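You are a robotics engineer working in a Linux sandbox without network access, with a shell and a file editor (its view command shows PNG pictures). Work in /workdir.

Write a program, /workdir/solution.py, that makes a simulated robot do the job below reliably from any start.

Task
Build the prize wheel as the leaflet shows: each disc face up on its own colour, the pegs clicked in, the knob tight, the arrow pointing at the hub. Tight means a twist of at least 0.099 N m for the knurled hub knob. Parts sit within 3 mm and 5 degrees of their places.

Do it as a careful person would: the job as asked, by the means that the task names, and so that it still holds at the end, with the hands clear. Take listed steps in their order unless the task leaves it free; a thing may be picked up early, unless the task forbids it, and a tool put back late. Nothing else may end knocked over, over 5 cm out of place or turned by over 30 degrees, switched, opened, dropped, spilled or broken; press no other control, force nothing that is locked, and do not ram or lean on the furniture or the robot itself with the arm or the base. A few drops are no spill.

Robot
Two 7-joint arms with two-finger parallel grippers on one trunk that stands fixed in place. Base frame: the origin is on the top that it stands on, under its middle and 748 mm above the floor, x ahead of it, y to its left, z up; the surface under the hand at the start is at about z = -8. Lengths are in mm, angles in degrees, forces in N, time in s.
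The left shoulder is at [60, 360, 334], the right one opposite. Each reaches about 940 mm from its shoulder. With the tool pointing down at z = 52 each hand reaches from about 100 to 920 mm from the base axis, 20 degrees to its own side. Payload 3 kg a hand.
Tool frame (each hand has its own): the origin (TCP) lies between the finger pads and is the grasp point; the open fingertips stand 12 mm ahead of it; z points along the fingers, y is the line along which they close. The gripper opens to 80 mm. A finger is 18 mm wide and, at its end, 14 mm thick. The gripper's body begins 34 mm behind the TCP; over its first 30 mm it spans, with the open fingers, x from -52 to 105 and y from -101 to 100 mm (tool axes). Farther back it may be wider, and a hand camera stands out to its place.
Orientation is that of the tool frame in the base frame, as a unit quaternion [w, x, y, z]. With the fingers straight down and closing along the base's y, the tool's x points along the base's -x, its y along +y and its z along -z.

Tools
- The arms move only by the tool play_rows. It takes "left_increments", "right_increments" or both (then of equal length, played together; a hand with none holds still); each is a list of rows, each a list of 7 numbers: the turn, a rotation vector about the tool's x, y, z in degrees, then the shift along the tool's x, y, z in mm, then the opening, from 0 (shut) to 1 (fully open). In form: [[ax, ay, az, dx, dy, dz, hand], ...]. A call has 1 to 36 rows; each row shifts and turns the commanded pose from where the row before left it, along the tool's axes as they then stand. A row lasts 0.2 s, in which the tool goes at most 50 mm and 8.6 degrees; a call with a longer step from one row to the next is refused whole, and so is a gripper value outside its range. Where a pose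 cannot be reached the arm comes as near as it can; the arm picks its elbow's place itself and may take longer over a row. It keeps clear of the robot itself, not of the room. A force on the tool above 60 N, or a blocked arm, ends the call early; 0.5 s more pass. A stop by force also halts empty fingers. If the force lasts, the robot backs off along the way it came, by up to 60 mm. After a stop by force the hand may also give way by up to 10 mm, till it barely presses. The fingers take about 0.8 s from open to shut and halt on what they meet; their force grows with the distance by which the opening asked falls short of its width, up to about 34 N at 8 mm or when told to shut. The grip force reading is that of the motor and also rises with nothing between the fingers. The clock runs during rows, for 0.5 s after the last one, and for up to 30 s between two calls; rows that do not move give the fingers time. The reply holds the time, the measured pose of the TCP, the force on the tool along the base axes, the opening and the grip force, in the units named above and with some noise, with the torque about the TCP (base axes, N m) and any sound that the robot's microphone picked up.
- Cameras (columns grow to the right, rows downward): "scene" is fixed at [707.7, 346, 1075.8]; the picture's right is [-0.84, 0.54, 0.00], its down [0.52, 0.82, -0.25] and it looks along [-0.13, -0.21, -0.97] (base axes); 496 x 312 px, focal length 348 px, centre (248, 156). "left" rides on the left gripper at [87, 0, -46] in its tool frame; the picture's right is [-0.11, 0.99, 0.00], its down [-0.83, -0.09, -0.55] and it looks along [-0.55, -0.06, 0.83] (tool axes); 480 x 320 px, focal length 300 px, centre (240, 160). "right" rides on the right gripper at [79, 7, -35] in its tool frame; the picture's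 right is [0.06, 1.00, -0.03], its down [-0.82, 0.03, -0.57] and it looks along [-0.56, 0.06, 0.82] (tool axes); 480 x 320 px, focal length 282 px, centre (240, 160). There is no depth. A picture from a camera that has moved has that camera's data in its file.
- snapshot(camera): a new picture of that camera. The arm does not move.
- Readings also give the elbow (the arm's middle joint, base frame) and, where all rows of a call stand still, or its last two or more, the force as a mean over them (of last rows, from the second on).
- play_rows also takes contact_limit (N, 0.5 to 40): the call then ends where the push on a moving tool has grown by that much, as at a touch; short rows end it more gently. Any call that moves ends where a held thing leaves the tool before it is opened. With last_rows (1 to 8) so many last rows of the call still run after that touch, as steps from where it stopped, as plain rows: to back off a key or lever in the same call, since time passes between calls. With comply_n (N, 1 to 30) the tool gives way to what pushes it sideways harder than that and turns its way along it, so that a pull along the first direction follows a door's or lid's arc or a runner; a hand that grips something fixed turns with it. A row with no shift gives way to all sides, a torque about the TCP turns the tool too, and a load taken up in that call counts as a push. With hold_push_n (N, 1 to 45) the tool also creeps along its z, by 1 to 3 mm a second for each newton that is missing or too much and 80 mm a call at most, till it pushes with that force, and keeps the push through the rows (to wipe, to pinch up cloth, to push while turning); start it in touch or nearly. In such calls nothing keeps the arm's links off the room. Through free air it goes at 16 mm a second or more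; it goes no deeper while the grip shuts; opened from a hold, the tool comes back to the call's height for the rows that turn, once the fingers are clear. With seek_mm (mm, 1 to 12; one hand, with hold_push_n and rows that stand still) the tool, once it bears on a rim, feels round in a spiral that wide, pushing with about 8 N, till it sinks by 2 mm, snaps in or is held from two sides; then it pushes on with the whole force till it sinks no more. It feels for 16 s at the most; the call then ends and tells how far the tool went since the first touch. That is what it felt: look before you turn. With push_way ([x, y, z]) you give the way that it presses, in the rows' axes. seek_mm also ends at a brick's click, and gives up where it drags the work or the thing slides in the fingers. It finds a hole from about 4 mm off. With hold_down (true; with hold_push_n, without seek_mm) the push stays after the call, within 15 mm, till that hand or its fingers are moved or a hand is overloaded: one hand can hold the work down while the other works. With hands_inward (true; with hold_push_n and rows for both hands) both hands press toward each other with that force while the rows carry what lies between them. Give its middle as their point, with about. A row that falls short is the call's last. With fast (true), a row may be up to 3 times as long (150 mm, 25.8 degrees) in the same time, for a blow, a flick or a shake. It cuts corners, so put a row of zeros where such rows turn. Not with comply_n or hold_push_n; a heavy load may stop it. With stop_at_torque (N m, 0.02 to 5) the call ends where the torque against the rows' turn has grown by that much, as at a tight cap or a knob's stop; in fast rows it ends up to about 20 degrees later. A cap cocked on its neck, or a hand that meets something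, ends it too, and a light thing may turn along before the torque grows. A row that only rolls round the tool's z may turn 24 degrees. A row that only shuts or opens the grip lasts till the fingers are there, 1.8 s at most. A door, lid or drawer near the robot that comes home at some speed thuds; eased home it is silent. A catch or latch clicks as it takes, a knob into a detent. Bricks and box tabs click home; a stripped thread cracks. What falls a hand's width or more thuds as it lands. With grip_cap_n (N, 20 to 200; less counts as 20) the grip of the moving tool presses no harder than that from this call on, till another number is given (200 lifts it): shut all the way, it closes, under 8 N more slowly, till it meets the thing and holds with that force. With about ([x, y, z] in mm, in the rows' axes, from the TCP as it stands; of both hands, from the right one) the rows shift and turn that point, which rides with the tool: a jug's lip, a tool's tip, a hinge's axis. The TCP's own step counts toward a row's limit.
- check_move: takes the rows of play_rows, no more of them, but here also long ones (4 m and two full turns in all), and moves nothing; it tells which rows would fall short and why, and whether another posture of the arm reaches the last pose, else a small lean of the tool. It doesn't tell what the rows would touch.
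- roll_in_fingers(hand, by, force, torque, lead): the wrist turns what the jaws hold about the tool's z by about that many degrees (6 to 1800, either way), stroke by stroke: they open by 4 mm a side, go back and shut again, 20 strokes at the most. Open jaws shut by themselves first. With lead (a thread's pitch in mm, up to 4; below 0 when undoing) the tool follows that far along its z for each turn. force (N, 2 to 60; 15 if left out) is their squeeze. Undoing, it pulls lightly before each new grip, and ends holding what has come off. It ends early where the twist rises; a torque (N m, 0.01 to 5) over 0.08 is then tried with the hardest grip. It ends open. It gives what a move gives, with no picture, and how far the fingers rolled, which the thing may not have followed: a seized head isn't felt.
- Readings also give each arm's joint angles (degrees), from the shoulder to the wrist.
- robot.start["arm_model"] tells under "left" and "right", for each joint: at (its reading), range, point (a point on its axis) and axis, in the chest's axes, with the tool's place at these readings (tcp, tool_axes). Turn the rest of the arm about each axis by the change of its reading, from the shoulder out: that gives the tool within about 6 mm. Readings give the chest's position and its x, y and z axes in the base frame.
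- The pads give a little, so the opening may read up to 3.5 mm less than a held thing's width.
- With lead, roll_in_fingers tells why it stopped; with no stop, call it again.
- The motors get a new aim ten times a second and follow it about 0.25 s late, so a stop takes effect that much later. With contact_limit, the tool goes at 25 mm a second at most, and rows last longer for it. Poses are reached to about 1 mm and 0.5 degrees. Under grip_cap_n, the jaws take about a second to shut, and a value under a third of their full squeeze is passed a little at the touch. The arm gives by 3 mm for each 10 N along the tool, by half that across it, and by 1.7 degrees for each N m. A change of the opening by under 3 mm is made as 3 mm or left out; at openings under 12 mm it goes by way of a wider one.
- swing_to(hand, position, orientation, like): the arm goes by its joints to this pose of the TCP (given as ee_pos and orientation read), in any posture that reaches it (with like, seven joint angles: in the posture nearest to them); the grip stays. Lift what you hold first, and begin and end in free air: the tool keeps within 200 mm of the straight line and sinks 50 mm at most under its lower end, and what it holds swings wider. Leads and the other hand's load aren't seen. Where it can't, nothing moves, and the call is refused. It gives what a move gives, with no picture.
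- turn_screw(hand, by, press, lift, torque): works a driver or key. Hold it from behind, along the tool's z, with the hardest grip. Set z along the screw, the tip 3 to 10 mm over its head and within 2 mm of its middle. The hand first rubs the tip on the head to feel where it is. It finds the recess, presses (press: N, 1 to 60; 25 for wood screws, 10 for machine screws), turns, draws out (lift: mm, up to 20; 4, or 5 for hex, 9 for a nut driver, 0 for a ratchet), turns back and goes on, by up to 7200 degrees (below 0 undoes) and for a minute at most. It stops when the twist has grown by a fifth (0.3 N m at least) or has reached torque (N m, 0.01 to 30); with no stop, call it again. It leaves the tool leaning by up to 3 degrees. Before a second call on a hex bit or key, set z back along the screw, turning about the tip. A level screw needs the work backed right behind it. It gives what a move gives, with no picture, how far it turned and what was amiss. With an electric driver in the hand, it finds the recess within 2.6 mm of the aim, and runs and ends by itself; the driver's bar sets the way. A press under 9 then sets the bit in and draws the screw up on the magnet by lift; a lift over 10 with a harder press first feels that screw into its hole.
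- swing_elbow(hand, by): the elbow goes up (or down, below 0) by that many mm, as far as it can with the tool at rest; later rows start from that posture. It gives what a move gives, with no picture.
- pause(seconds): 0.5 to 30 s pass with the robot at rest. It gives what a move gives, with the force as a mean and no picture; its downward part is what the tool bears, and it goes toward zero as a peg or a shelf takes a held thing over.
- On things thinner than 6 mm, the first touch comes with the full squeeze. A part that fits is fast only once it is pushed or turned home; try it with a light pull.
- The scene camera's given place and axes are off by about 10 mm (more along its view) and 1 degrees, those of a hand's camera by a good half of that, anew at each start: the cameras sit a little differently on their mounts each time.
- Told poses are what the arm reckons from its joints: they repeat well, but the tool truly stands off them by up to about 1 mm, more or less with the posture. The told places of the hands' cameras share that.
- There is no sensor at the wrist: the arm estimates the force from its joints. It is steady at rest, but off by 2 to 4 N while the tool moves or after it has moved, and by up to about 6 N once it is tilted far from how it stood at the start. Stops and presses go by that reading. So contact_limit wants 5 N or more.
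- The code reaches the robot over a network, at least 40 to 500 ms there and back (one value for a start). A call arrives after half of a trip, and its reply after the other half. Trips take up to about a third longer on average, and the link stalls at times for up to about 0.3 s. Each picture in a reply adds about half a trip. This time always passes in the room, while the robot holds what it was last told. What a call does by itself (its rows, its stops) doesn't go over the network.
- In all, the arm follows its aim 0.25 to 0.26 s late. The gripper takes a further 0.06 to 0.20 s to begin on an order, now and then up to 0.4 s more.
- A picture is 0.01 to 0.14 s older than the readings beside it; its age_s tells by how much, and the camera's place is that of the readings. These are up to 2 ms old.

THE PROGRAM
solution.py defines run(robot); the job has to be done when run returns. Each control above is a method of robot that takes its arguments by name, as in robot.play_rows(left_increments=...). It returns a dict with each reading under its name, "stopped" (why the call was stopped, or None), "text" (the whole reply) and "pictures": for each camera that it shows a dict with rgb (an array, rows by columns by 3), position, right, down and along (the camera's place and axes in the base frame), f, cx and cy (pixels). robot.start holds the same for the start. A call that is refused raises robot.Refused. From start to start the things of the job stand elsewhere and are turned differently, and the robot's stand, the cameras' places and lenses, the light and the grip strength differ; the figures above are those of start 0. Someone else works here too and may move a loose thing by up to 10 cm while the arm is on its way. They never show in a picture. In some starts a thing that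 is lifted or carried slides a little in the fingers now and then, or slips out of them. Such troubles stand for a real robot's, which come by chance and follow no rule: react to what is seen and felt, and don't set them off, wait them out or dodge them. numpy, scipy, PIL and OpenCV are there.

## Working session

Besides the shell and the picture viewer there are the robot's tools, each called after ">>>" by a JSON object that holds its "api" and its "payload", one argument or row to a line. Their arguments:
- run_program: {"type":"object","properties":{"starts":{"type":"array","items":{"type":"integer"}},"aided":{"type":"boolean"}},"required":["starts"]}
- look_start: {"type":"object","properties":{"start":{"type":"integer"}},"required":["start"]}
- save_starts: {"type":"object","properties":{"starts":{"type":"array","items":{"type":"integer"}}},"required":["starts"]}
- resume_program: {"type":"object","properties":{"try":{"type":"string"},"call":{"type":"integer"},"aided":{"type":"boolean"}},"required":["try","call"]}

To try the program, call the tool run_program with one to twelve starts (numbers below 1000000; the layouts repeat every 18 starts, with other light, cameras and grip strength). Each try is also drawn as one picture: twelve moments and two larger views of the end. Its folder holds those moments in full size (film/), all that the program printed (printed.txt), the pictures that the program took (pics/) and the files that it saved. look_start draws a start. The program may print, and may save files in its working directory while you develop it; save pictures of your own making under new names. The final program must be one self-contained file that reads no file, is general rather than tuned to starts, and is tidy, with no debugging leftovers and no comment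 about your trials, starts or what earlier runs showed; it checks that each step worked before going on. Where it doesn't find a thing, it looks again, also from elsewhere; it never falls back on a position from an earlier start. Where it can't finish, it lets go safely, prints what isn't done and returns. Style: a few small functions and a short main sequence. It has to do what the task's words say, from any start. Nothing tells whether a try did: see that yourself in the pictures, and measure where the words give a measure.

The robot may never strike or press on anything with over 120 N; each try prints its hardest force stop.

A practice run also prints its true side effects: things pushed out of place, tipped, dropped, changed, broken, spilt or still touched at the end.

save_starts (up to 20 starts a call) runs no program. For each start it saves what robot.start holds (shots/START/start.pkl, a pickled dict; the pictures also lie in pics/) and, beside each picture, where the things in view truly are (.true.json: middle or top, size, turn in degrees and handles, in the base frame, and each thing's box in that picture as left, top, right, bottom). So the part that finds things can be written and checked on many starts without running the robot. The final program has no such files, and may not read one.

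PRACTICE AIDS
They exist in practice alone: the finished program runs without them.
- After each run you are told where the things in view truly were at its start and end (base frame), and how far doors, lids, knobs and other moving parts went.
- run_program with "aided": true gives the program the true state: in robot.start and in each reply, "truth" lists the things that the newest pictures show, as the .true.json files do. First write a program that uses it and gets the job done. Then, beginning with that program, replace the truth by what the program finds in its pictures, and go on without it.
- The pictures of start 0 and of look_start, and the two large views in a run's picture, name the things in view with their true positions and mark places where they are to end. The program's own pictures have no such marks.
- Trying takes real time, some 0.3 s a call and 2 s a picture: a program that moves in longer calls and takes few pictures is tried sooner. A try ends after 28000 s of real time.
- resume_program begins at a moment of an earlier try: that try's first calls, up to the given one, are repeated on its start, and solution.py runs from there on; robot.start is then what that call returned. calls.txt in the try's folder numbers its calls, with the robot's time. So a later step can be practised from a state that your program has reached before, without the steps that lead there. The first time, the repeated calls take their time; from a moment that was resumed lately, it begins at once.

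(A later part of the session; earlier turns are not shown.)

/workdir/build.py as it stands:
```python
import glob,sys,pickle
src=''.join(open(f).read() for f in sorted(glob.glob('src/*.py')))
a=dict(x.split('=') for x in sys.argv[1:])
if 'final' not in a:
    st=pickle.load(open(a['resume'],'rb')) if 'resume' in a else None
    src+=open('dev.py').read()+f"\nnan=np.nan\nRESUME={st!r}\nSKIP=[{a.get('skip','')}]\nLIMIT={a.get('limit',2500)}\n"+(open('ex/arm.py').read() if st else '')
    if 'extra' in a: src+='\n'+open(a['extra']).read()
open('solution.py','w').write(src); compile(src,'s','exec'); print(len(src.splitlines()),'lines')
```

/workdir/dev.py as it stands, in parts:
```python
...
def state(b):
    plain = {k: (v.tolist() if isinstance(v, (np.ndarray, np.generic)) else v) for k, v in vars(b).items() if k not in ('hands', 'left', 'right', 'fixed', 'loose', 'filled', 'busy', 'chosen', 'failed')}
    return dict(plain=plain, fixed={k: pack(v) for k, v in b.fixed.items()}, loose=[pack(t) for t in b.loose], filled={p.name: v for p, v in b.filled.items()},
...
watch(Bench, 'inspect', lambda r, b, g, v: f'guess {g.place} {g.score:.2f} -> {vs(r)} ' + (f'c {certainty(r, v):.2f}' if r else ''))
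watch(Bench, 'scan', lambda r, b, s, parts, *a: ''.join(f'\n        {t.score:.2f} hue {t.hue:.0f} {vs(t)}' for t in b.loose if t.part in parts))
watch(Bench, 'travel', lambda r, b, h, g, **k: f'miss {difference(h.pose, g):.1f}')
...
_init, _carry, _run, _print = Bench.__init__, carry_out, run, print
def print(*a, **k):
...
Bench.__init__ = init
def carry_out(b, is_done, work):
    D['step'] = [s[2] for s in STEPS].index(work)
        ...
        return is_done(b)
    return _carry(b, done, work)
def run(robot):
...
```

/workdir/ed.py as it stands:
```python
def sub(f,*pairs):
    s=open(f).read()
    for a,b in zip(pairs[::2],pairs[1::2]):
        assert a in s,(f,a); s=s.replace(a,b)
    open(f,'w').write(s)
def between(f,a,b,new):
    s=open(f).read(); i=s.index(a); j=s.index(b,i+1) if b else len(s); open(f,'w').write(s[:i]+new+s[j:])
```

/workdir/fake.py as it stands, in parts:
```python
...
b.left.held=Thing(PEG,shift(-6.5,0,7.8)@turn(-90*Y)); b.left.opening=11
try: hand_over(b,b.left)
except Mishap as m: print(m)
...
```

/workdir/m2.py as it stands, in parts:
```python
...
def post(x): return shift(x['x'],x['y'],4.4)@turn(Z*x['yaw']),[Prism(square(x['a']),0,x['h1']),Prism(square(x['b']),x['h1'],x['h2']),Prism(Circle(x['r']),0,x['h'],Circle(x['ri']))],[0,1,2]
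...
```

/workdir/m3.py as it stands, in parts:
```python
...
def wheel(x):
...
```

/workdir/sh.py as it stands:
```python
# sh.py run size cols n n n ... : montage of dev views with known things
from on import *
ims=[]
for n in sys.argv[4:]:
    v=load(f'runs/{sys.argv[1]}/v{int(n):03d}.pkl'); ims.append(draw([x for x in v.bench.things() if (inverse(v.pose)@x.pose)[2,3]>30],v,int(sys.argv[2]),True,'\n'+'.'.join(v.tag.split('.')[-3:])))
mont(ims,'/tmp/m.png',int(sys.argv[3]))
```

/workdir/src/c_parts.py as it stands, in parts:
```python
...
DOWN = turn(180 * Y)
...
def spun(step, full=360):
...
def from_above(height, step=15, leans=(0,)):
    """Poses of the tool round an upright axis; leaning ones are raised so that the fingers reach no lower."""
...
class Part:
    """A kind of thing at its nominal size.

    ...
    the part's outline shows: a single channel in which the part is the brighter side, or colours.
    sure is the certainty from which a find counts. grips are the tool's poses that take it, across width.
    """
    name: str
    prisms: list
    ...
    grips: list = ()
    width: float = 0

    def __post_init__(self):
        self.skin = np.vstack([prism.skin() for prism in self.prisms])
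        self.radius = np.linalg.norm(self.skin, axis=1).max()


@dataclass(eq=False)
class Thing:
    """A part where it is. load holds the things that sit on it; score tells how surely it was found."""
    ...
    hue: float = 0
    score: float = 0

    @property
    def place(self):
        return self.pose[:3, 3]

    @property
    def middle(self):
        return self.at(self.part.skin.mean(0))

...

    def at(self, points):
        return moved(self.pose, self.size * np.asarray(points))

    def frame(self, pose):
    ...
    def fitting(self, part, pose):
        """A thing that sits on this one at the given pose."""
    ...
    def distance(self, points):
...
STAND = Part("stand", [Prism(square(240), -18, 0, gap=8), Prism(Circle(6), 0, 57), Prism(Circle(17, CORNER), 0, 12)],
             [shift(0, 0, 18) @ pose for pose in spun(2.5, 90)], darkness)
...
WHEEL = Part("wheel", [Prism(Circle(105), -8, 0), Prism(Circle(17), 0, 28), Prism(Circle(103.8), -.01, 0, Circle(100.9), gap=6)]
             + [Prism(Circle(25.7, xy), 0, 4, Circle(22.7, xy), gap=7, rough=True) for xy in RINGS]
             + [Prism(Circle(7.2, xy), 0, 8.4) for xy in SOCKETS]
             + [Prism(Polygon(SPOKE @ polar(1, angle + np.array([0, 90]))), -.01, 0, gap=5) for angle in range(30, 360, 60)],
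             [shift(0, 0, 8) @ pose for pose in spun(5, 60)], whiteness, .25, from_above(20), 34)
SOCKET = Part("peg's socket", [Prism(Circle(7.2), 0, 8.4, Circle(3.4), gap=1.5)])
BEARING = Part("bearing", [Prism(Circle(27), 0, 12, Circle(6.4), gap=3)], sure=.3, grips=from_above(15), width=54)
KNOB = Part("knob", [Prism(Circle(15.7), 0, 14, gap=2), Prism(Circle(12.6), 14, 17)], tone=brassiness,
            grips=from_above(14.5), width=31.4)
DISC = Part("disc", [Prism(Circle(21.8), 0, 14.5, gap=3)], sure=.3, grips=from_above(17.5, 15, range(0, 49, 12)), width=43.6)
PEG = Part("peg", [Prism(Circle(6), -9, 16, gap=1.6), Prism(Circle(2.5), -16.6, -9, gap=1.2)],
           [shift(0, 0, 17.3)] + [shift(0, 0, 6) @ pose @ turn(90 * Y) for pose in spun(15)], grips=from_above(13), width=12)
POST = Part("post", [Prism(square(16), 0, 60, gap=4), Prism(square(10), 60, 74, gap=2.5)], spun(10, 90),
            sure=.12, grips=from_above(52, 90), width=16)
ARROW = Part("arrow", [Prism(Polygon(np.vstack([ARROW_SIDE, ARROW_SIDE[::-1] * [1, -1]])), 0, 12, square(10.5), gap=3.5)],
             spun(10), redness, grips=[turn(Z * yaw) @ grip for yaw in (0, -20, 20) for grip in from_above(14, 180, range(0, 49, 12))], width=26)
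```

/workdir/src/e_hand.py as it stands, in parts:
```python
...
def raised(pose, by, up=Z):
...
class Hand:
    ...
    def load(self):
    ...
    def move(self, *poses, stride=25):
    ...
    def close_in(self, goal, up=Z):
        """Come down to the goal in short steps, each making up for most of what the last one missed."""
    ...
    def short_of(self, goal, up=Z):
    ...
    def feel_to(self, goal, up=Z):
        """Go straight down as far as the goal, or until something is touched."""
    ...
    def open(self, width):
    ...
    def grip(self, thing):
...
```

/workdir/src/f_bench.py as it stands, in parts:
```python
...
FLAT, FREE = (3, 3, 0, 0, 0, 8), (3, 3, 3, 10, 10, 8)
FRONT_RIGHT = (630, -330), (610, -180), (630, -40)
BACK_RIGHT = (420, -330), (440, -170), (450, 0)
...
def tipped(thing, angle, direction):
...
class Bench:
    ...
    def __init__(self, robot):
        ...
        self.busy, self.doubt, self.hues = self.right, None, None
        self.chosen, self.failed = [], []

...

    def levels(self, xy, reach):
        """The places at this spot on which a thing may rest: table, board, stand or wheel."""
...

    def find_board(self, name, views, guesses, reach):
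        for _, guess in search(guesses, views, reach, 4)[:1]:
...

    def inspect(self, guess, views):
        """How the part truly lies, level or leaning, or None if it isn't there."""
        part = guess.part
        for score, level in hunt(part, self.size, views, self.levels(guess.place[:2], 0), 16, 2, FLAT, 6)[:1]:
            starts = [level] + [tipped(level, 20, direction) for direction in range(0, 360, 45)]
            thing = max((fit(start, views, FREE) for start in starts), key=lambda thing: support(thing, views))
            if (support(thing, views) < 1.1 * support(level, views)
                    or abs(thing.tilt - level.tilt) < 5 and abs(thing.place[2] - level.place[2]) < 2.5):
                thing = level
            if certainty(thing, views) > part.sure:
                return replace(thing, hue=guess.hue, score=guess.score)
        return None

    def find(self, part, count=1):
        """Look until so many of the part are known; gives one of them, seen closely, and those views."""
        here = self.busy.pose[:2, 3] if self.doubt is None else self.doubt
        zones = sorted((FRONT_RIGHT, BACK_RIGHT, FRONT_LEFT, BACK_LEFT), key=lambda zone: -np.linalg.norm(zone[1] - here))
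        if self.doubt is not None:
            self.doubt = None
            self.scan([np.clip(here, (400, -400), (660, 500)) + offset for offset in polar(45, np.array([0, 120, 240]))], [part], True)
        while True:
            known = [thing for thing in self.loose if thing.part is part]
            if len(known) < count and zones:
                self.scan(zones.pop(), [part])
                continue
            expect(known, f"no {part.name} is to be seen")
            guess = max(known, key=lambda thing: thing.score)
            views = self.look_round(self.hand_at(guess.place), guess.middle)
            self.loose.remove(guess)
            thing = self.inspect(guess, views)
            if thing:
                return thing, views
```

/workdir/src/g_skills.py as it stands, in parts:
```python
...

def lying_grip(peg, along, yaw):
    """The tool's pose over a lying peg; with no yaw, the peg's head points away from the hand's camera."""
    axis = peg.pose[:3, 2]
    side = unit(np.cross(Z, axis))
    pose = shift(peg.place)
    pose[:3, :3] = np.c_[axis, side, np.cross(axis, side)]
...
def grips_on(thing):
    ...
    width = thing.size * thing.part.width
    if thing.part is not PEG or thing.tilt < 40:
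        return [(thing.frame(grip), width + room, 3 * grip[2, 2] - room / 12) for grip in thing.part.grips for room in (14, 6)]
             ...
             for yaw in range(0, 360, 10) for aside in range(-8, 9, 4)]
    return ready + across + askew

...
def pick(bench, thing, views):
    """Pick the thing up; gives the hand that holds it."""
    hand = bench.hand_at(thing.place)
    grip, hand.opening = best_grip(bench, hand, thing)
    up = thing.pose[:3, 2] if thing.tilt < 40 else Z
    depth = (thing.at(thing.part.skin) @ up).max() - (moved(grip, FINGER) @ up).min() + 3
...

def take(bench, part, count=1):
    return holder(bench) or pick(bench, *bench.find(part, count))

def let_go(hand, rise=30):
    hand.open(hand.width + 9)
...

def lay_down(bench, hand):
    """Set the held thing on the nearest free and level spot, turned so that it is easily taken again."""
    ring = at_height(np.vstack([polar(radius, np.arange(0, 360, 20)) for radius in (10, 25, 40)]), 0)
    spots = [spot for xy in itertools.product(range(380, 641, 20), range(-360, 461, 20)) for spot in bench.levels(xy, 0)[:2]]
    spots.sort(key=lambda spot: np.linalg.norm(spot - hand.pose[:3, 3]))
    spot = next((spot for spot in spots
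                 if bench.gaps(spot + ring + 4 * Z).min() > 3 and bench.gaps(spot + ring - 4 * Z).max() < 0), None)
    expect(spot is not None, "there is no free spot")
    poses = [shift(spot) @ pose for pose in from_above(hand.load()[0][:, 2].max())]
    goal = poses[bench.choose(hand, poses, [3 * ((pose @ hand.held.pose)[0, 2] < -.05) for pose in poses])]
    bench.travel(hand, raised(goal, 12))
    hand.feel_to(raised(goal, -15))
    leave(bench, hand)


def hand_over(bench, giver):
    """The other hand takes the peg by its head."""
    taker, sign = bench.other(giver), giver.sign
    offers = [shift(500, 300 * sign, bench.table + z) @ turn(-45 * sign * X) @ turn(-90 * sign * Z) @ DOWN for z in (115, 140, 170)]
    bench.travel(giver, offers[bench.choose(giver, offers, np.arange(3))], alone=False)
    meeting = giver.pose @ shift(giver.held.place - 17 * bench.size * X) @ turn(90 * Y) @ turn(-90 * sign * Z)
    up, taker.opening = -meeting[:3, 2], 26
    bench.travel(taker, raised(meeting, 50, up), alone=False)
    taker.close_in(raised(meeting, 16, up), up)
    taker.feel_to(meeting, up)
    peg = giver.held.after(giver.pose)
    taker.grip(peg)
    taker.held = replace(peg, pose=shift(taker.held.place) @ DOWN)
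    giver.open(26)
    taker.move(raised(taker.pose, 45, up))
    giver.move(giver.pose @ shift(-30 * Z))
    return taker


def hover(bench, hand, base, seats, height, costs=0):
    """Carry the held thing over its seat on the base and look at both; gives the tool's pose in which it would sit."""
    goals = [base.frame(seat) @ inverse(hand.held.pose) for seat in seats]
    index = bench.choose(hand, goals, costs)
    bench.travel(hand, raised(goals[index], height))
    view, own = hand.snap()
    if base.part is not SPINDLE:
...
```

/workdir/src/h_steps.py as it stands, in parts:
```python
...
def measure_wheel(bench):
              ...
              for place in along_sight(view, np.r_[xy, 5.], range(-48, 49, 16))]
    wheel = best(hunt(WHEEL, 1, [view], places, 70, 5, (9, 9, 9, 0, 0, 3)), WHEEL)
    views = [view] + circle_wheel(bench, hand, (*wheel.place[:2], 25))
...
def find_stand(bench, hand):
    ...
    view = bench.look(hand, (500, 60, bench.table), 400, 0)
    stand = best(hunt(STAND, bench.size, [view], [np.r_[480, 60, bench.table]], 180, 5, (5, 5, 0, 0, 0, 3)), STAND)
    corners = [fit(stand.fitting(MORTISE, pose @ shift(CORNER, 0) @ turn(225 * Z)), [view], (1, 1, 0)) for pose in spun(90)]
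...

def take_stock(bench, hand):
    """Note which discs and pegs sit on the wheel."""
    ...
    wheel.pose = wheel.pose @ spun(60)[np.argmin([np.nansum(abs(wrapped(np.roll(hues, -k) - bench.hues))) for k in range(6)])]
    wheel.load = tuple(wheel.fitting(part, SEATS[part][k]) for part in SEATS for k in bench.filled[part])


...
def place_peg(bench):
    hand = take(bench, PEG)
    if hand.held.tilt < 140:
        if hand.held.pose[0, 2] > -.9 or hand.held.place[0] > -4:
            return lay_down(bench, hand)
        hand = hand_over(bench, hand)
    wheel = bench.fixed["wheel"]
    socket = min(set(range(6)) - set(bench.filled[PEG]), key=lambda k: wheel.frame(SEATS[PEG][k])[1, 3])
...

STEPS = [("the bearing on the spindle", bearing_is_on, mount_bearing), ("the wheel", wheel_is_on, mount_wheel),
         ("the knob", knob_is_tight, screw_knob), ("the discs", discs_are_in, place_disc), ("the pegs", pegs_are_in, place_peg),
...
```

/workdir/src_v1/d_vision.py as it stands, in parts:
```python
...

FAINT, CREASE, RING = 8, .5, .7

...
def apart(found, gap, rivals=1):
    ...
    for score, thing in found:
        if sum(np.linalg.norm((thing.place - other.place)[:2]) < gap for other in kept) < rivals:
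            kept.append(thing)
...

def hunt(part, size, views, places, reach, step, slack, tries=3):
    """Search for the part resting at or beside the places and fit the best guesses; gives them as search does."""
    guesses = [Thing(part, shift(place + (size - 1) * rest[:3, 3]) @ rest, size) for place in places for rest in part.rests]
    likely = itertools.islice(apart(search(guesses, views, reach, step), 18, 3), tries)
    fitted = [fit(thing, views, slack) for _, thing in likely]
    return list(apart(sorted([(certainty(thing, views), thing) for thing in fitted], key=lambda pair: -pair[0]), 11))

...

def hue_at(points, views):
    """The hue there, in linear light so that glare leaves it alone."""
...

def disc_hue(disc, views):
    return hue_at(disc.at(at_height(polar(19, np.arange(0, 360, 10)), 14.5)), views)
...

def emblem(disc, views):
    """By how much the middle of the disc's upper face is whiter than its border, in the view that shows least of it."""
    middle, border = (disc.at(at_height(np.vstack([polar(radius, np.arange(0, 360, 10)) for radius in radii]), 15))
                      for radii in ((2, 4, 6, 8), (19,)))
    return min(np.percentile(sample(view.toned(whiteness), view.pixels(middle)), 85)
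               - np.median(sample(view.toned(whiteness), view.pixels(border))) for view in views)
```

```bash
cd /workdir && cat > /tmp/e5.py <<'E'
from ed import *
sub('src/d_vision.py','view.pixels(middle)), 85)','view.pixels(middle)), 95)')
between('src/d_vision.py','def hue_at(','def disc_hue(','''def colours_at(points, views):
    return np.vstack([sample(view.rgb, view.pixels(points))[sample(view.free, view.pixels(points))[:, 0] > .5] for view in views])


def hue_at(points, views):
    """The hue there, in linear light so that glare leaves it alone."""
    colours = colours_at(points, views) ** 2.2
    return bearing_of(np.median(unit(colours @ polar(1, np.array([0, 120, 240]))), 0)) if len(colours) else np.nan


def has_its_colour(thing, views):
    points = .6 * thing.at(thing.part.prisms[0].skin(3)) + .4 * thing.middle
    colours = colours_at(points, views)
    if thing.part.pale:
        return 2 * np.sum(colours.min(1) > .42 * colours.max(1) + 5) > len(colours)
    return thing.part.hues[0] <= hue_at(points, views) <= thing.part.hues[1]


''')
sub('src/c_parts.py','''    width: float = 0

    def __post_init__(self):
        self.skin = np.vstack([prism.skin() for prism in self.prisms])
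''','''    width: float = 0
    pale: bool = False
    hues: tuple = (-180, 180)

    def __post_init__(self):
        self.skin = np.vstack([prism.skin() for prism in self.prisms])
        self.middle = (self.skin.min(0) + self.skin.max(0)) / 2
''','''grips are the tool's poses that take it, across width.
''','''grips are the tool's poses that take it, across width.
    Its colour is either pale or within hues.
''','self.at(self.part.skin.mean(0))','self.at(self.part.middle)','''    score: float = 0
''','''    score: float = 0
    face_down: bool = False
''','''    def at(self, points):''','''    @property
    def lying(self):
        return self.part in (PEG, POST) and 40 < self.tilt < 140

    def at(self, points):''','''SOCKET = Part("peg's socket", [Prism(Circle(7.2), 0, 8.4, Circle(3.4), gap=1.5)])
''','','grips=from_above(15), width=54)','grips=from_above(15), width=54, pale=True)','width=31.4)','width=31.4, hues=(8, 55))',
'grips=from_above(13), width=12)','\n           grips=from_above(13), width=12, pale=True)','width=16)','width=16, hues=(8, 45))','width=26)','width=26, hues=(-12, 12))',
'gap=2.5)], spun(10, 90),\n','gap=2.5)],\n            spun(10, 90) + [shift(0, 0, 8) @ pose @ turn(90 * Y) @ shift(0, 0, -37) for pose in spun(8)],\n')
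sub('src/d_vision.py','np.linalg.norm((thing.place - other.place)[:2]) < gap','np.linalg.norm((thing.middle - other.middle)[:2]) < gap',
'''def hunt(part, size, views, places, reach, step, slack, tries=3):
    """Search for the part resting at or beside the places and fit the best guesses; gives them as search does."""
    guesses = [Thing(part, shift(place + (size - 1) * rest[:3, 3]) @ rest, size) for place in places for rest in part.rests]
    likely = itertools.islice(apart(search(guesses, views, reach, step), 18, 3), tries)
    fitted = [fit(thing, views, slack) for _, thing in likely]
''','''def resting(part, size, places):
    return [Thing(part, shift(place), size).fitting(part, rest) for place in places for rest in part.rests]


def hunt(guesses, views, reach, step, slack, tries=3):
    """Search round the guesses and fit the best finds; gives them as search does, but with their certainty."""
    found = (pair for pair in search(guesses, views, reach, step) if has_its_colour(pair[1], views))
    fitted = [fit(thing, views, slack) for _, thing in itertools.islice(apart(found, 18, 3), tries)]
''')
between('src/f_bench.py','    def levels(self','    def find_board(','''    def bases(self):
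        return [thing for thing in self.things() if thing.part in (STAND, WHEEL)]

    def levels(self, xy):
        return [np.r_[xy, self.table + height * self.size] for height in (0, 12.2)]

    def guesses(self, part, xy, reach):
        """How the part may rest near this spot; only one that fell may be on the stand or the wheel, or be a lying post."""
        if part not in self.fell:
            return [guess for guess in resting(part, self.size, self.levels(xy)) if part is PEG or not guess.lying]
        tops = [np.r_[xy, base.place[2]] for base in self.bases() if base.distance(np.r_[xy, base.place[2]]) <= reach + 1]
        return resting(part, self.size, self.levels(xy) + tops)

    def scan(self, spots, parts):
        """Look down on the spots and note the parts round them; gives the views."""
        views = [self.look(self.hand_at(spot), (*spot, self.table), 275, 5) for spot in spots]
        low, high = np.min(spots, 0) - 90, np.max(spots, 0) + 90
        grid = list(itertools.product(*(np.linspace(a, b, int((b - a) / 88) + 2) for a, b in zip(low, high))))
        for part in parts:
            self.loose = [thing for thing in self.loose
                          if thing.part is not part or (thing.place[:2] < low).any() or (thing.place[:2] > high).any()]
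            guesses = [guess for xy in grid for guess in self.guesses(part, xy, 45)]
            for score, thing in hunt(guesses, views, 45, 4.5 if part in (WHEEL, ARROW) else 2.5, FLAT, 40):
                known = self.bases() + [other for other in self.loose if other.part is part]
                column = thing.middle + np.outer(range(0, 50, 5), Z)
                if score > .75 * part.sure and all(other.distance(column).min() > 1 for other in known):
                    self.loose.append(replace(thing, hue=disc_hue(thing, views), score=score))
        return views

''')
between('src/f_bench.py','    def inspect(self',None,'''    def inspect(self, guess, views):
        """How the part truly lies, level or leaning, or None if it isn't there."""
        for _, level in hunt(self.guesses(guess.part, guess.middle[:2], 0), views, 20, 2, FLAT, 6)[:1]:
            starts = [level] + [tipped(level, 20, direction) for direction in range(0, 360, 45)]
            thing = max((fit(start, views, FREE) for start in starts), key=lambda thing: support(thing, views))
            if (support(thing, views) < 1.1 * support(level, views)
                    or abs(thing.tilt - level.tilt) < 5 and abs(thing.place[2] - level.place[2]) < 2.5):
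                thing = level
            if certainty(thing, views) > thing.part.sure:
                return replace(thing, hue=disc_hue(thing, views), score=guess.score,
                               face_down=thing.part is DISC and emblem(thing, views) < EMBLEM)
        return None

    def find(self, part, count=1):
        """Look until so many of the part are known; gives one of them, seen closely, and those views."""
        here = np.clip(self.busy.pose[:2, 3] if self.doubt is None else self.doubt, (400, -400), (660, 500))
        zones = sorted((FRONT_RIGHT, BACK_RIGHT, FRONT_LEFT, BACK_LEFT), key=lambda zone: -np.linalg.norm(zone[1] - here))
        if self.doubt is not None:
            self.scan(here + polar(45, np.array([0, 120, 240])), [part])
            self.doubt = None
        while True:
            known = [thing for thing in self.loose if thing.part is part]
            if len(known) < count and zones:
                self.scan(zones.pop(), [part])
                continue
            expect(known, f"no {part.name} is to be seen")
            guess = max(known, key=lambda thing: thing.score)
            views = self.look_round(self.hand_at(guess.place), guess.middle, 240 if part is WHEEL else 185)
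            self.loose.remove(guess)
            thing = self.inspect(guess, views)
            if thing:
                return thing, views
''')
sub('src/f_bench.py','self.chosen, self.failed = [], []','self.chosen, self.failed, self.fell = [], [], set()')
sub('src/d_vision.py','FAINT, CREASE, RING = 8, .5, .7','FAINT, CREASE, RING, EMBLEM = 8, .5, .7, 14')
sub('src/g_skills.py','''def lying_grip(peg, along, yaw):
    """The tool's pose over a lying peg; with no yaw, the peg's head points away from the hand's camera."""
    axis = peg.pose[:3, 2]''','''def lying_grip(rod, along, yaw):
    """The tool's pose over a lying peg or post; with no yaw, its head points away from the hand's camera."""
    axis = rod.pose[:3, 2]''','pose = shift(peg.place)','pose = shift(rod.middle)','if thing.part is not PEG or thing.tilt < 40:','if not thing.lying:',
'return ready + across + askew','return ready + across + askew * (thing.part is PEG)','up = thing.pose[:3, 2] if thing.tilt < 40 else Z','up = Z if thing.lying else thing.pose[:3, 2]',
'''    hand = bench.hand_at(thing.place)
    grip,''','''    hand = bench.busy
    grip,''')
between('src/g_skills.py','def take(','def let_go(','')
between('src/g_skills.py','def lay_down(','def hover(','''def lay_down(bench, hand):
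    """Set the held thing on the nearest free and level spot, turned so that it is easily taken again."""
    held = hand.held
    radii = np.arange(10, held.part.radius + 25, 12)
    patch = at_height(np.vstack([polar(radius, np.arange(0, 360, 20)) for radius in radii]), 0)
    spots = [spot for xy in itertools.product(range(420, 641, 20), range(-360, 461, 20)) for spot in bench.levels(xy)]
    spot = min(spots, key=lambda spot: np.linalg.norm(spot - hand.pose[:3, 3]) / 300
               + np.sum(bench.gaps(spot + patch + 4 * Z) < 3) + np.sum(bench.gaps(spot + patch - 4 * Z) > 0))
    resting_grip = shift(0, 0, hand.load()[0][:, 2].max()) @ DOWN if held.lying else inverse(held.frame(inverse(held.part.rests[0])))
    poses = [shift(spot) @ pose @ resting_grip for pose in spun(15)]
    goal = poses[bench.choose(hand, poses, [3 * ((pose @ held.pose)[0, 2] < -.05) for pose in poses])]
    bench.travel(hand, raised(goal, 12))
    hand.feel_to(raised(goal, -15))
    leave(bench, hand)


def hand_over(bench, giver, tilt, spot, reach):
    """The giver tilts the thing's top toward the other hand, which takes it from there, so far from its middle."""
    taker, sign, held = bench.other(giver), giver.sign, giver.held
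    offers = [shift(spot[0], spot[1] * sign, bench.table + spot[2] + more) @ turn(-tilt * sign * X) @ turn(-90 * sign * Z) @ DOWN
              for more in (0, 25, 55)]
    bench.travel(giver, offers[bench.choose(giver, offers, np.arange(3))], alone=False)
    meeting = giver.pose @ shift(held.middle) @ turn(2 * tilt * Y) @ turn(-90 * sign * Z) @ shift(-reach * Z)
    up, taker.opening = -meeting[:3, 2], giver.width + 15
    bench.travel(taker, raised(meeting, 65, up), alone=False)
    taker.close_in(raised(meeting, np.ptp(held.part.skin[:, 2]) / 2 - reach + 17, up), up)
    taker.feel_to(meeting, up)
    taker.grip(replace(held, pose=taker.pose @ shift(0, 0, reach + taker.short_of(meeting, up)) @ DOWN
                       @ shift(-held.size * held.part.middle), face_down=False))
    giver.open(giver.width + 15)
    taker.move(raised(taker.pose, 65, up))
    giver.move(giver.pose @ shift(-30 * Z))
    return taker


def take(bench, part, count=1):
    """Gives the hand that holds one of the part, the right way up and from above."""
    for _ in range(4):
        hand = holder(bench) or pick(bench, *bench.find(part, count))
        held = hand.held
        if held.tilt > 150:
            return hand_over(bench, hand, 90, (520, 130, 220), 10) if held.face_down else hand
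        if held.lying and held.pose[0, 2] < -.99 and held.middle[0] < -4:
            return hand_over(bench, hand, 45, (500, 300, 115), 17 * bench.size)
        lay_down(bench, hand)
    raise Mishap(f"the {part.name} cannot be taken from above")


''')
sub('src/h_steps.py','hunt(WHEEL, 1, [view], places, 70','hunt(resting(WHEEL, 1, places), [view], 70','hunt(STAND, bench.size, [view], [np.r_[480, 60, bench.table]], 180','hunt(resting(STAND, bench.size, [(480, 60, bench.table)]), [view], 180',
'''    if hand.held.tilt < 140:
        if hand.held.pose[0, 2] > -.9 or hand.held.place[0] > -4:
            return lay_down(bench, hand)
        hand = hand_over(bench, hand)
''','','''    wheel.load = tuple(wheel.fitting(part, SEATS[part][k]) for part in SEATS for k in bench.filled[part])
''','''    for part, seats in SEATS.items():
        bench.filled[part] = [k for k in bench.filled[part] if still_there(wheel.fitting(part, seats[k]), views)]
    wheel.load = tuple(wheel.fitting(part, SEATS[part][k]) for part in SEATS for k in bench.filled[part])
''','''def take_stock(''','''def still_there(thing, views):
    return emblem(thing, views) > EMBLEM if thing.part is DISC else support(fit(thing, views, (1, 1, 1)), views) > thing.part.sure


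def take_stock(''')
between('src/h_steps.py','STEPS = [',None,'''STEPS = [(BEARING, bearing_is_on, mount_bearing), (WHEEL, wheel_is_on, mount_wheel), (KNOB, knob_is_tight, screw_knob),
         (DISC, discs_are_in, place_disc), (PEG, pegs_are_in, place_peg), (POST, post_stands, set_post),
         (ARROW, arrow_points, fit_arrow)]


def recover(bench, part):
    """After a mishap: draw back, and remember where to look for the part and what not to try again."""
    bench.failed += bench.chosen
    if not holder(bench):
        bench.doubt = bench.busy.pose[:2, 3]
        bench.fell.add(part)
    with contextlib.suppress(Mishap):
        bench.busy.move(bench.busy.pose @ shift(-30 * Z))


def carry_out(bench, part, is_done, work):
    mishaps = 0
    for _ in range(25):
        bench.chosen = []
        try:
            if is_done(bench):
                return True
            work(bench)
            bench.failed, mishaps = [], 0
        except Mishap as mishap:
            print("Mishap:", mishap)
            recover(bench, part)
            mishaps += 1
            if mishaps > 4:
                break
    return False


def run(robot):
    bench = Bench(robot)
    for index, step in enumerate(STEPS):
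        if not carry_out(bench, *step):
            print("Not done:", ", ".join(part.name for part, _, _ in STEPS[index:]))
            break
    for hand in bench.hands:
        with contextlib.suppress(Mishap):
            if hand.held:
                lay_down(bench, hand)
            bench.park(hand)
''')
sub('dev.py','def carry_out(b, is_done, work):','def carry_out(b, part, is_done, work):','_carry(b, done, work)','_carry(b, part, done, work)',"'chosen', 'failed')","'chosen', 'failed', 'fell')","if t.part in parts))","if t.part in parts and t.score > t.part.sure))")
E
./py /tmp/e5.py && python3 build.py limit=1900 && ./py /tmp/c3.py && sed -i 's/hand_over(b,b.left)/take(b,PEG)/' fake.py && ./py fake.py | tail -22 | cut -c1-150
```

```text
1443 lines
('disc', False) 151 [[-43.86 -34.98 -11.96   3.62   5.03]]
('disc', True) 119 [[ 11.35  23.41  85.93 121.35 129.35]]
('knob', True) 45 [[0.29 0.3  0.37 0.46 0.46]]
('loose', True) 29 [[ 12.5   47.07  89.01 119.75 122.22]]
('peg', False) 251 [[-0.    0.03  0.13  0.31  0.4 ]
 [ 0.02  0.07  0.28  0.63  0.68]]
('peg', True) 19 [[0.37 0.38 0.42 0.45 0.46]
 [0.53 0.54 0.59 0.64 0.64]]Traceback (most recent call last):
  File "/workdir/fake.py", line 19, in <module>
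    v=b.look(b.right,(500,-240,0),400,0); print(v.pose.round(2))
  File "/workdir/solution.py", line 869, in look
    self.travel(hand, poses[self.choose(hand, poses, abs(changes) @ [.03, .03, .004])])
    ~~~~~~~~~~~^^^^^^^^^^^^^^^^^^^^^^^^^^^^^^^^^^^^^^^^^^^^^^^^^^^^^^^^^^^^^^^^^^^^^^^^
  File "/workdir/solution.py", line 1400, in wrapper
    r = old(*a, **k); log(name.upper(), show(r, *a, **k)); return r
  File "/workdir/solution.py", line 858, in travel
    hand.fly(path, [pose[2, 3] + 12 - self.headroom(moved(pose, cloud)) for pose in path])
    ~~~~~~~~^^^^^^^^^^^^^^^^^^^^^^^^^^^^^^^^^^^^^^^^^^^^^^^^^^^^^^^^^^^^^^^^^^^^^^^^^^^^^^
  File "/workdir/solution.py", line 718, in fly
    reply = self.play([row for leg in legs for row in rows_through(leg, 65, 22) + [STILL]] + [STILL], fast=True)
  File "/workdir/solution.py", line 664, in play
    reply = self.call("play_rows", **{self.side + "_increments": increments}, **options)
  File "/workdir/solution.py", line 653, in call
    reply = getattr(self.robot, control)(**arguments)
  File "/workdir/solution.py", line 1385, in f
    r = getattr(s.robot, name)(**k)
  File "/workdir/fake.py", line 12, in play_rows
    h.pose=h.pose@shift(r[3:6])@turn(r[:3]); q=h.joints.solve(h.pose,h.angles,0); h.angles=h.angles if q is None else q
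                                               ~~~~~~~~~~~~~~^^^^^^^^^^^^^^^^^^^
TypeError: Joints.solve() takes 3 positional arguments but 4 were given
```

```bash
cd /workdir && cat > /tmp/e6.py <<'E'
from ed import *
between('src/d_vision.py','def emblem(',None,'''def emblem(disc, views):
    """How much the middle of the disc's upper face stands out from its border; only its front bears an emblem."""
    middle, border = (colours_at(disc.at(at_height(polar(radii, np.arange(0, 3600, 37)), 15)), views)
                      for radii in (np.linspace(1, 9, 98), 19))
    return np.percentile((middle - np.median(border, 0)).max(1), 75) if len(middle) and len(border) else 0
''')
sub('fake.py','h.angles,0)','h.angles)')
E
./py /tmp/e6.py && python3 build.py limit=1900 && ./py /tmp/c3.py | head -4 && ./py fake.py | tail -22 | cut -c1-150
```

```text
1442 lines
('disc', False) 151 [[-2.62  3.9  14.32 41.61 59.5 ]]
('disc', True) 119 [[108.42 117.08 135.25 156.63 179.09]]
('knob', True) 45 [[0.29 0.3  0.37 0.46 0.46]]
('loose', True) 29 [[ 89.44 106.29 120.47 163.53 180.33]]
  18   17.1 TRAVEL miss 0.1
  19   17.1    r close_in.move 3 [500.  260.9 143.1] F [0, 0, 0] w 26.0 q [  0  93  76  25 -12] 
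  20   17.1    r close_in.move 2 [500.  263.7 140.2] F [0, 0, 0] w 26.0 q [  0  92  77  25 -12] 
  21   17.1    r close_in.move 2 [500.  266.6 137.5] F [0, 0, 0] w 26.0 q [  0  92  77  25 -12] 
  22   17.1    r hand_over.feel_to 7 [500.  278.1 125.9] F [0, 0, 0] w 26.0 q [  0  89  76  25 -11] 
  23   17.1    r grip.open 1 [500.  278.1 125.9] F [0, 0, 0] w 0.0 q [  0  89  76  25 -11] 
  23   17.1 PRINT the fingers shut without the peg
  23   17.1 PRINT [[ -1.   -0.   -0.  500. ]
 [ -0.    0.7   0.7 278.1]
 [ -0.    0.7  -0.7 125.9]
 [  0.    0.    0.    1. ]] [[ -0.    1.    0.  500. ]
 [  0.7   0.   -0.7 300. ]
 [ -0.7   0.   -0.7 115. ]
 [  0.    0.    0.    1. ]]
  24   17.7    r travel.fly 17 [ 480. -410.  240.] F [0, 0, 0] w 0.0 q [ -1 149   0  45  -7] 
  24   17.7 TRAVEL miss 0.0
  25   17.8    l travel.fly 16 [500.  300.   25.8] F [0, 0, 0] w 11.0 q [ -2 146   4  11   5] 
  25   17.8 TRAVEL miss 0.0
  26   17.8    l lay_down.feel_to 11 [500.  300.   -1.2] F [0, 0, 0] w 11.0 q [ -1 144   2   8   6] 
  27   17.8    l let_go.open 1 [500.  300.   -1.2] F [0, 0, 0] w 20.0 q [ -1 144   2   8   7] 
  28   17.8    l let_go.move 2 [500.  300.   28.8] F [0, 0, 0] w 20.0 q [ -1 146   1  12   7] 
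```

```bash
cd /workdir && sed -i 's/= 8, .5, .7, 14/= 8, .5, .7, 72/' src/d_vision.py && python3 build.py limit=1900
```

```text
1442 lines
```

>>> {"api": "run_program", "payload": {
  "starts": [18,19,24,27],
  "aided": true
}}

```text
start 18: the program ran to its end; ended at 28 s after 16 calls; force stops 0; side effects: none; picture: runs/018_start18/film.png
truly, at the start (base frame, mm): prize wheel stand middle [511.0, 15.0, 30.0], turned 95.0 degrees; nylon bearing middle [642.0, -191.0, 11.0], turned 160.0 degrees; six-colour prize wheel middle [468.0, -267.0, 23.0], turned -127.0 degrees; red prize disc middle [514.0, 432.0, 12.0], turned 16.0 degrees; yellow prize disc middle [407.0, 376.0, 12.0], turned 111.0 degrees; green prize disc middle [480.0, 348.0, 12.0], turned 98.0 degrees; orange prize disc middle [368.0, 284.0, 12.0], turned 136.0 degrees; blue prize disc middle [426.0, 438.0, 12.0], turned 64.0 degrees; purple prize disc middle [430.0, 264.0, 12.0], turned -127.0 degrees; pointer post middle [631.0, -354.0, 42.0], turned -149.0 degrees; arrow pointer middle [589.0, 513.0, -2.0], turned 98.0 degrees; rim peg middle [568.0, 172.0, -2.0], turned -73.0 degrees; rim peg middle [571.0, 255.0, 22.0], turned 24.0 degrees; rim peg middle [592.0, 339.0, 22.0], turned 128.0 degrees; rim peg middle [695.0, 117.0, -2.0], turned -157.0 degrees; rim peg middle [657.0, 219.0, 10.0], turned 156.0 degrees
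truly, at the end (base frame, mm): prize wheel stand middle [511.0, 15.0, 30.0], turned 95.0 degrees; nylon bearing middle [642.0, -191.0, 11.0], turned 160.0 degrees; six-colour prize wheel middle [468.0, -267.0, 23.0], turned -127.0 degrees; red prize disc middle [514.0, 432.0, 12.0], turned 16.0 degrees; yellow prize disc middle [407.0, 376.0, 12.0], turned 111.0 degrees; green prize disc middle [480.0, 348.0, 12.0], turned 98.0 degrees; orange prize disc middle [368.0, 284.0, 12.0], turned 136.0 degrees; blue prize disc middle [426.0, 438.0, 12.0], turned 64.0 degrees; purple prize disc middle [430.0, 264.0, 12.0], turned -127.0 degrees; pointer post middle [631.0, -354.0, 42.0], turned -149.0 degrees; arrow pointer middle [589.0, 513.0, -2.0], turned 98.0 degrees; rim peg middle [568.0, 172.0, -2.0], turned -73.0 degrees; rim peg middle [571.0, 255.0, 22.0], turned 24.0 degrees; rim peg middle [592.0, 339.0, 22.0], turned 128.0 degrees; rim peg middle [695.0, 117.0, -2.0], turned -157.0 degrees; rim peg middle [657.0, 219.0, 10.0], turned 156.0 degrees
 carry_out(bench, *step):
           ~~~~~~~~~^^^^^^^^^^^^^^
  File "solution.py", line 1428, in carry_out
    return _carry(b, part, done, work)
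  File "solution.py", line 1322, in carry_out
    if is_done(bench):
       ~~~~~~~^^^^^^^
  File "solution.py", line 1427, in done
    return is_done(b)
  File "solution.py", line 1193, in bearing_is_on
    measure_wheel(bench)
    ~~~~~~~~~~~~~^^^^^^^
  File "solution.py", line 1399, in wrapper
    r = old(*a, **k); log(name.upper(), show(r, *a, **k)); return r
                                        ~~~~^^^^^^^^^^^^
  File "solution.py", line 1409, in <lambda>
    watch(G, 'measure_wheel', lambda r, b: f"size {b.size:.3f} table {b.table:.1f} {b.right.lens.error[:3, 3]} {vs(b.fixed['wheel'])}")
                                                                                                                   ~~~~~~~^^^^^^^^^
KeyError: 'wheel'

end 28.1 calls 16 pics 8

start 19: the program ran to its end; ended at 27 s after 16 calls; force stops 0; side effects: none; picture: runs/018_start19/film.png
truly, at the start (base frame, mm): prize wheel stand middle [484.0, 28.0, 31.0], turned 85.0 degrees; nylon bearing middle [636.0, -234.0, 12.0], turned 112.0 degrees; six-colour prize wheel middle [467.0, -273.0, 24.0], turned 39.0 degrees; red prize disc middle [379.0, 351.0, 8.0], turned -119.0 degrees; yellow prize disc middle [510.0, 326.0, 13.0], turned -144.0 degrees; green prize disc middle [411.0, 271.0, 13.0], turned -175.0 degrees; orange prize disc middle [373.0, 459.0, 1.0], turned 58.0 degrees; blue prize disc middle [507.0, 442.0, 13.0], turned -6.0 degrees; purple prize disc middle [486.0, 250.0, 13.0], turned 25.0 degrees; pointer post middle [598.0, -398.0, 43.0], turned -158.0 degrees; arrow pointer middle [616.0, 503.0, 0.0], turned -155.0 degrees; rim peg middle [563.0, 177.0, 0.0], turned 12.0 degrees; rim peg middle [569.0, 262.0, 11.0], turned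 135.0 degrees; rim peg middle [620.0, 385.0, 11.0], turned 94.0 degrees; rim peg middle [628.0, 163.0, 0.0], turned 6.0 degrees; rim peg middle [695.0, 243.0, 11.0], turned 114.0 degrees
truly, at the end (base frame, mm): prize wheel stand middle [484.0, 28.0, 31.0], turned 85.0 degrees; nylon bearing middle [636.0, -234.0, 12.0], turned 112.0 degrees; six-colour prize wheel middle [467.0, -273.0, 24.0], turned 39.0 degrees; red prize disc middle [379.0, 351.0, 8.0], turned -119.0 degrees; yellow prize disc middle [510.0, 326.0, 13.0], turned -144.0 degrees; green prize disc middle [411.0, 271.0, 13.0], turned -175.0 degrees; orange prize disc middle [373.0, 459.0, 1.0], turned 58.0 degrees; blue prize disc middle [507.0, 442.0, 13.0], turned -6.0 degrees; purple prize disc middle [486.0, 250.0, 13.0], turned 25.0 degrees; pointer post middle [598.0, -398.0, 43.0], turned -158.0 degrees; arrow pointer middle [616.0, 503.0, 0.0], turned -155.0 degrees; rim peg middle [563.0, 177.0, 0.0], turned 12.0 degrees; rim peg middle [569.0, 262.0, 11.0], turned 135.0 degrees; rim peg middle [620.0, 385.0, 11.0], turned 94.0 degrees; rim peg middle [628.0, 163.0, 0.0], turned 6.0 degrees; rim peg middle [695.0, 243.0, 11.0], turned 114.0 degrees
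 carry_out(bench, *step):
           ~~~~~~~~~^^^^^^^^^^^^^^
  File "solution.py", line 1428, in carry_out
    return _carry(b, part, done, work)
  File "solution.py", line 1322, in carry_out
    if is_done(bench):
       ~~~~~~~^^^^^^^
  File "solution.py", line 1427, in done
    return is_done(b)
  File "solution.py", line 1193, in bearing_is_on
    measure_wheel(bench)
    ~~~~~~~~~~~~~^^^^^^^
  File "solution.py", line 1399, in wrapper
    r = old(*a, **k); log(name.upper(), show(r, *a, **k)); return r
                                        ~~~~^^^^^^^^^^^^
  File "solution.py", line 1409, in <lambda>
    watch(G, 'measure_wheel', lambda r, b: f"size {b.size:.3f} table {b.table:.1f} {b.right.lens.error[:3, 3]} {vs(b.fixed['wheel'])}")
                                                                                                                   ~~~~~~~^^^^^^^^^
KeyError: 'wheel'

end 26.9 calls 16 pics 8

start 24: the program ran to its end; ended at 32 s after 16 calls; force stops 0; side effects: none; picture: runs/018_start24/film.png
truly, at the start (base frame, mm): prize wheel stand middle [445.0, 131.0, 33.0], turned -95.0 degrees; nylon bearing middle [684.0, 29.0, 3.0], turned -61.0 degrees; six-colour prize wheel middle [515.0, -205.0, 26.0], turned -46.0 degrees; red prize disc middle [334.0, 380.0, 12.0], turned 41.0 degrees; yellow prize disc middle [385.0, 309.0, 16.0], turned 149.0 degrees; green prize disc middle [493.0, 421.0, 16.0], turned 109.0 degrees; orange prize disc middle [336.0, 485.0, 11.0], turned 175.0 degrees; blue prize disc middle [467.0, 308.0, 16.0], turned 2.0 degrees; purple prize disc middle [464.0, 484.0, 16.0], turned -84.0 degrees; pointer post middle [673.0, -270.0, 44.0], turned 100.0 degrees; arrow pointer middle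 [618.0, 512.0, 14.0], turned -62.0 degrees; rim peg middle [532.0, 312.0, 14.0], turned 150.0 degrees; rim peg middle [564.0, 334.0, 25.0], turned 174.0 degrees; rim peg middle [576.0, 416.0, 14.0], turned -162.0 degrees; rim peg middle [616.0, 294.0, 14.0], turned 139.0 degrees; rim peg middle [612.0, 348.0, 27.0], turned -14.0 degrees
truly, at the end (base frame, mm): prize wheel stand middle [445.0, 131.0, 33.0], turned -95.0 degrees; nylon bearing middle [684.0, 29.0, 3.0], turned -61.0 degrees; six-colour prize wheel middle [515.0, -205.0, 26.0], turned -46.0 degrees; red prize disc middle [334.0, 380.0, 12.0], turned 41.0 degrees; yellow prize disc middle [385.0, 309.0, 16.0], turned 149.0 degrees; green prize disc middle [493.0, 421.0, 16.0], turned 109.0 degrees; orange prize disc middle [336.0, 485.0, 11.0], turned 175.0 degrees; blue prize disc middle [467.0, 308.0, 16.0], turned 2.0 degrees; purple prize disc middle [464.0, 484.0, 16.0], turned -84.0 degrees; arrow pointer middle [618.0, 512.0, 14.0], turned -62.0 degrees; rim peg middle [532.0, 312.0, 14.0], turned 150.0 degrees; rim peg middle [564.0, 334.0, 25.0], turned 174.0 degrees; rim peg middle [576.0, 416.0, 14.0], turned -162.0 degrees; rim peg middle [616.0, 294.0, 14.0], turned 139.0 degrees; rim peg middle [612.0, 348.0, 27.0], turned -14.0 degrees; rim peg middle [662.0, 406.0, 3.0], turned 6.0 degrees
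 carry_out(bench, *step):
           ~~~~~~~~~^^^^^^^^^^^^^^
  File "solution.py", line 1428, in carry_out
    return _carry(b, part, done, work)
  File "solution.py", line 1322, in carry_out
    if is_done(bench):
       ~~~~~~~^^^^^^^
  File "solution.py", line 1427, in done
    return is_done(b)
  File "solution.py", line 1193, in bearing_is_on
    measure_wheel(bench)
    ~~~~~~~~~~~~~^^^^^^^
  File "solution.py", line 1399, in wrapper
    r = old(*a, **k); log(name.upper(), show(r, *a, **k)); return r
                                        ~~~~^^^^^^^^^^^^
  File "solution.py", line 1409, in <lambda>
    watch(G, 'measure_wheel', lambda r, b: f"size {b.size:.3f} table {b.table:.1f} {b.right.lens.error[:3, 3]} {vs(b.fixed['wheel'])}")
                                                                                                                   ~~~~~~~^^^^^^^^^
KeyError: 'wheel'

end 31.2 calls 16 pics 8

start 27: the program ran to its end; ended at 27 s after 16 calls; force stops 0; side effects: none; picture: runs/018_start27/film.png
truly, at the start (base frame, mm): prize wheel stand middle [525.0, 63.0, 28.0], turned 71.0 degrees; nylon bearing middle [593.0, -189.0, 10.0], turned -74.0 degrees; six-colour prize wheel middle [450.0, -188.0, 21.0], turned -19.0 degrees; red prize disc middle [492.0, 341.0, 11.0], turned -90.0 degrees; yellow prize disc middle [510.0, 451.0, 11.0], turned -11.0 degrees; green prize disc middle [443.0, 246.0, 11.0], turned -21.0 degrees; orange prize disc middle [388.0, 420.0, 11.0], turned 161.0 degrees; blue prize disc middle [427.0, 335.0, 11.0], turned -135.0 degrees; purple prize disc middle [508.0, 247.0, 11.0], turned 9.0 degrees; pointer post middle [541.0, -348.0, 39.0], turned -54.0 degrees; arrow pointer middle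 [260.0, 348.0, -2.0], turned 42.0 degrees; rim peg middle [605.0, 214.0, -2.0], turned -39.0 degrees; rim peg middle [631.0, 312.0, 10.0], turned 81.0 degrees; rim peg middle [574.0, 395.0, 20.0], turned 169.0 degrees; rim peg middle [703.0, 246.0, -2.0], turned 115.0 degrees; rim peg middle [714.0, 302.0, -2.0], turned 95.0 degrees
truly, at the end (base frame, mm): prize wheel stand middle [525.0, 63.0, 28.0], turned 71.0 degrees; nylon bearing middle [593.0, -189.0, 10.0], turned -74.0 degrees; six-colour prize wheel middle [450.0, -188.0, 21.0], turned -19.0 degrees; red prize disc middle [492.0, 341.0, 11.0], turned -90.0 degrees; yellow prize disc middle [510.0, 451.0, 11.0], turned -11.0 degrees; green prize disc middle [443.0, 246.0, 11.0], turned -21.0 degrees; orange prize disc middle [388.0, 420.0, 11.0], turned 161.0 degrees; blue prize disc middle [427.0, 335.0, 11.0], turned -135.0 degrees; purple prize disc middle [508.0, 247.0, 11.0], turned 9.0 degrees; arrow pointer middle [260.0, 348.0, -2.0], turned 42.0 degrees; rim peg middle [605.0, 214.0, -2.0], turned -39.0 degrees; rim peg middle [631.0, 312.0, 10.0], turned 81.0 degrees; rim peg middle [574.0, 395.0, 20.0], turned 169.0 degrees; rim peg middle [703.0, 246.0, -2.0], turned 115.0 degrees; rim peg middle [714.0, 302.0, -2.0], turned 95.0 degrees; rim peg middle [627.0, 439.0, 10.0], turned -165.0 degrees
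 carry_out(bench, *step):
           ~~~~~~~~~^^^^^^^^^^^^^^
  File "solution.py", line 1428, in carry_out
    return _carry(b, part, done, work)
  File "solution.py", line 1322, in carry_out
    if is_done(bench):
       ~~~~~~~^^^^^^^
  File "solution.py", line 1427, in done
    return is_done(b)
  File "solution.py", line 1193, in bearing_is_on
    measure_wheel(bench)
    ~~~~~~~~~~~~~^^^^^^^
  File "solution.py", line 1399, in wrapper
    r = old(*a, **k); log(name.upper(), show(r, *a, **k)); return r
                                        ~~~~^^^^^^^^^^^^
  File "solution.py", line 1409, in <lambda>
    watch(G, 'measure_wheel', lambda r, b: f"size {b.size:.3f} table {b.table:.1f} {b.right.lens.error[:3, 3]} {vs(b.fixed['wheel'])}")
                                                                                                                   ~~~~~~~^^^^^^^^^
KeyError: 'wheel'

end 26.7 calls 16 pics 8
```

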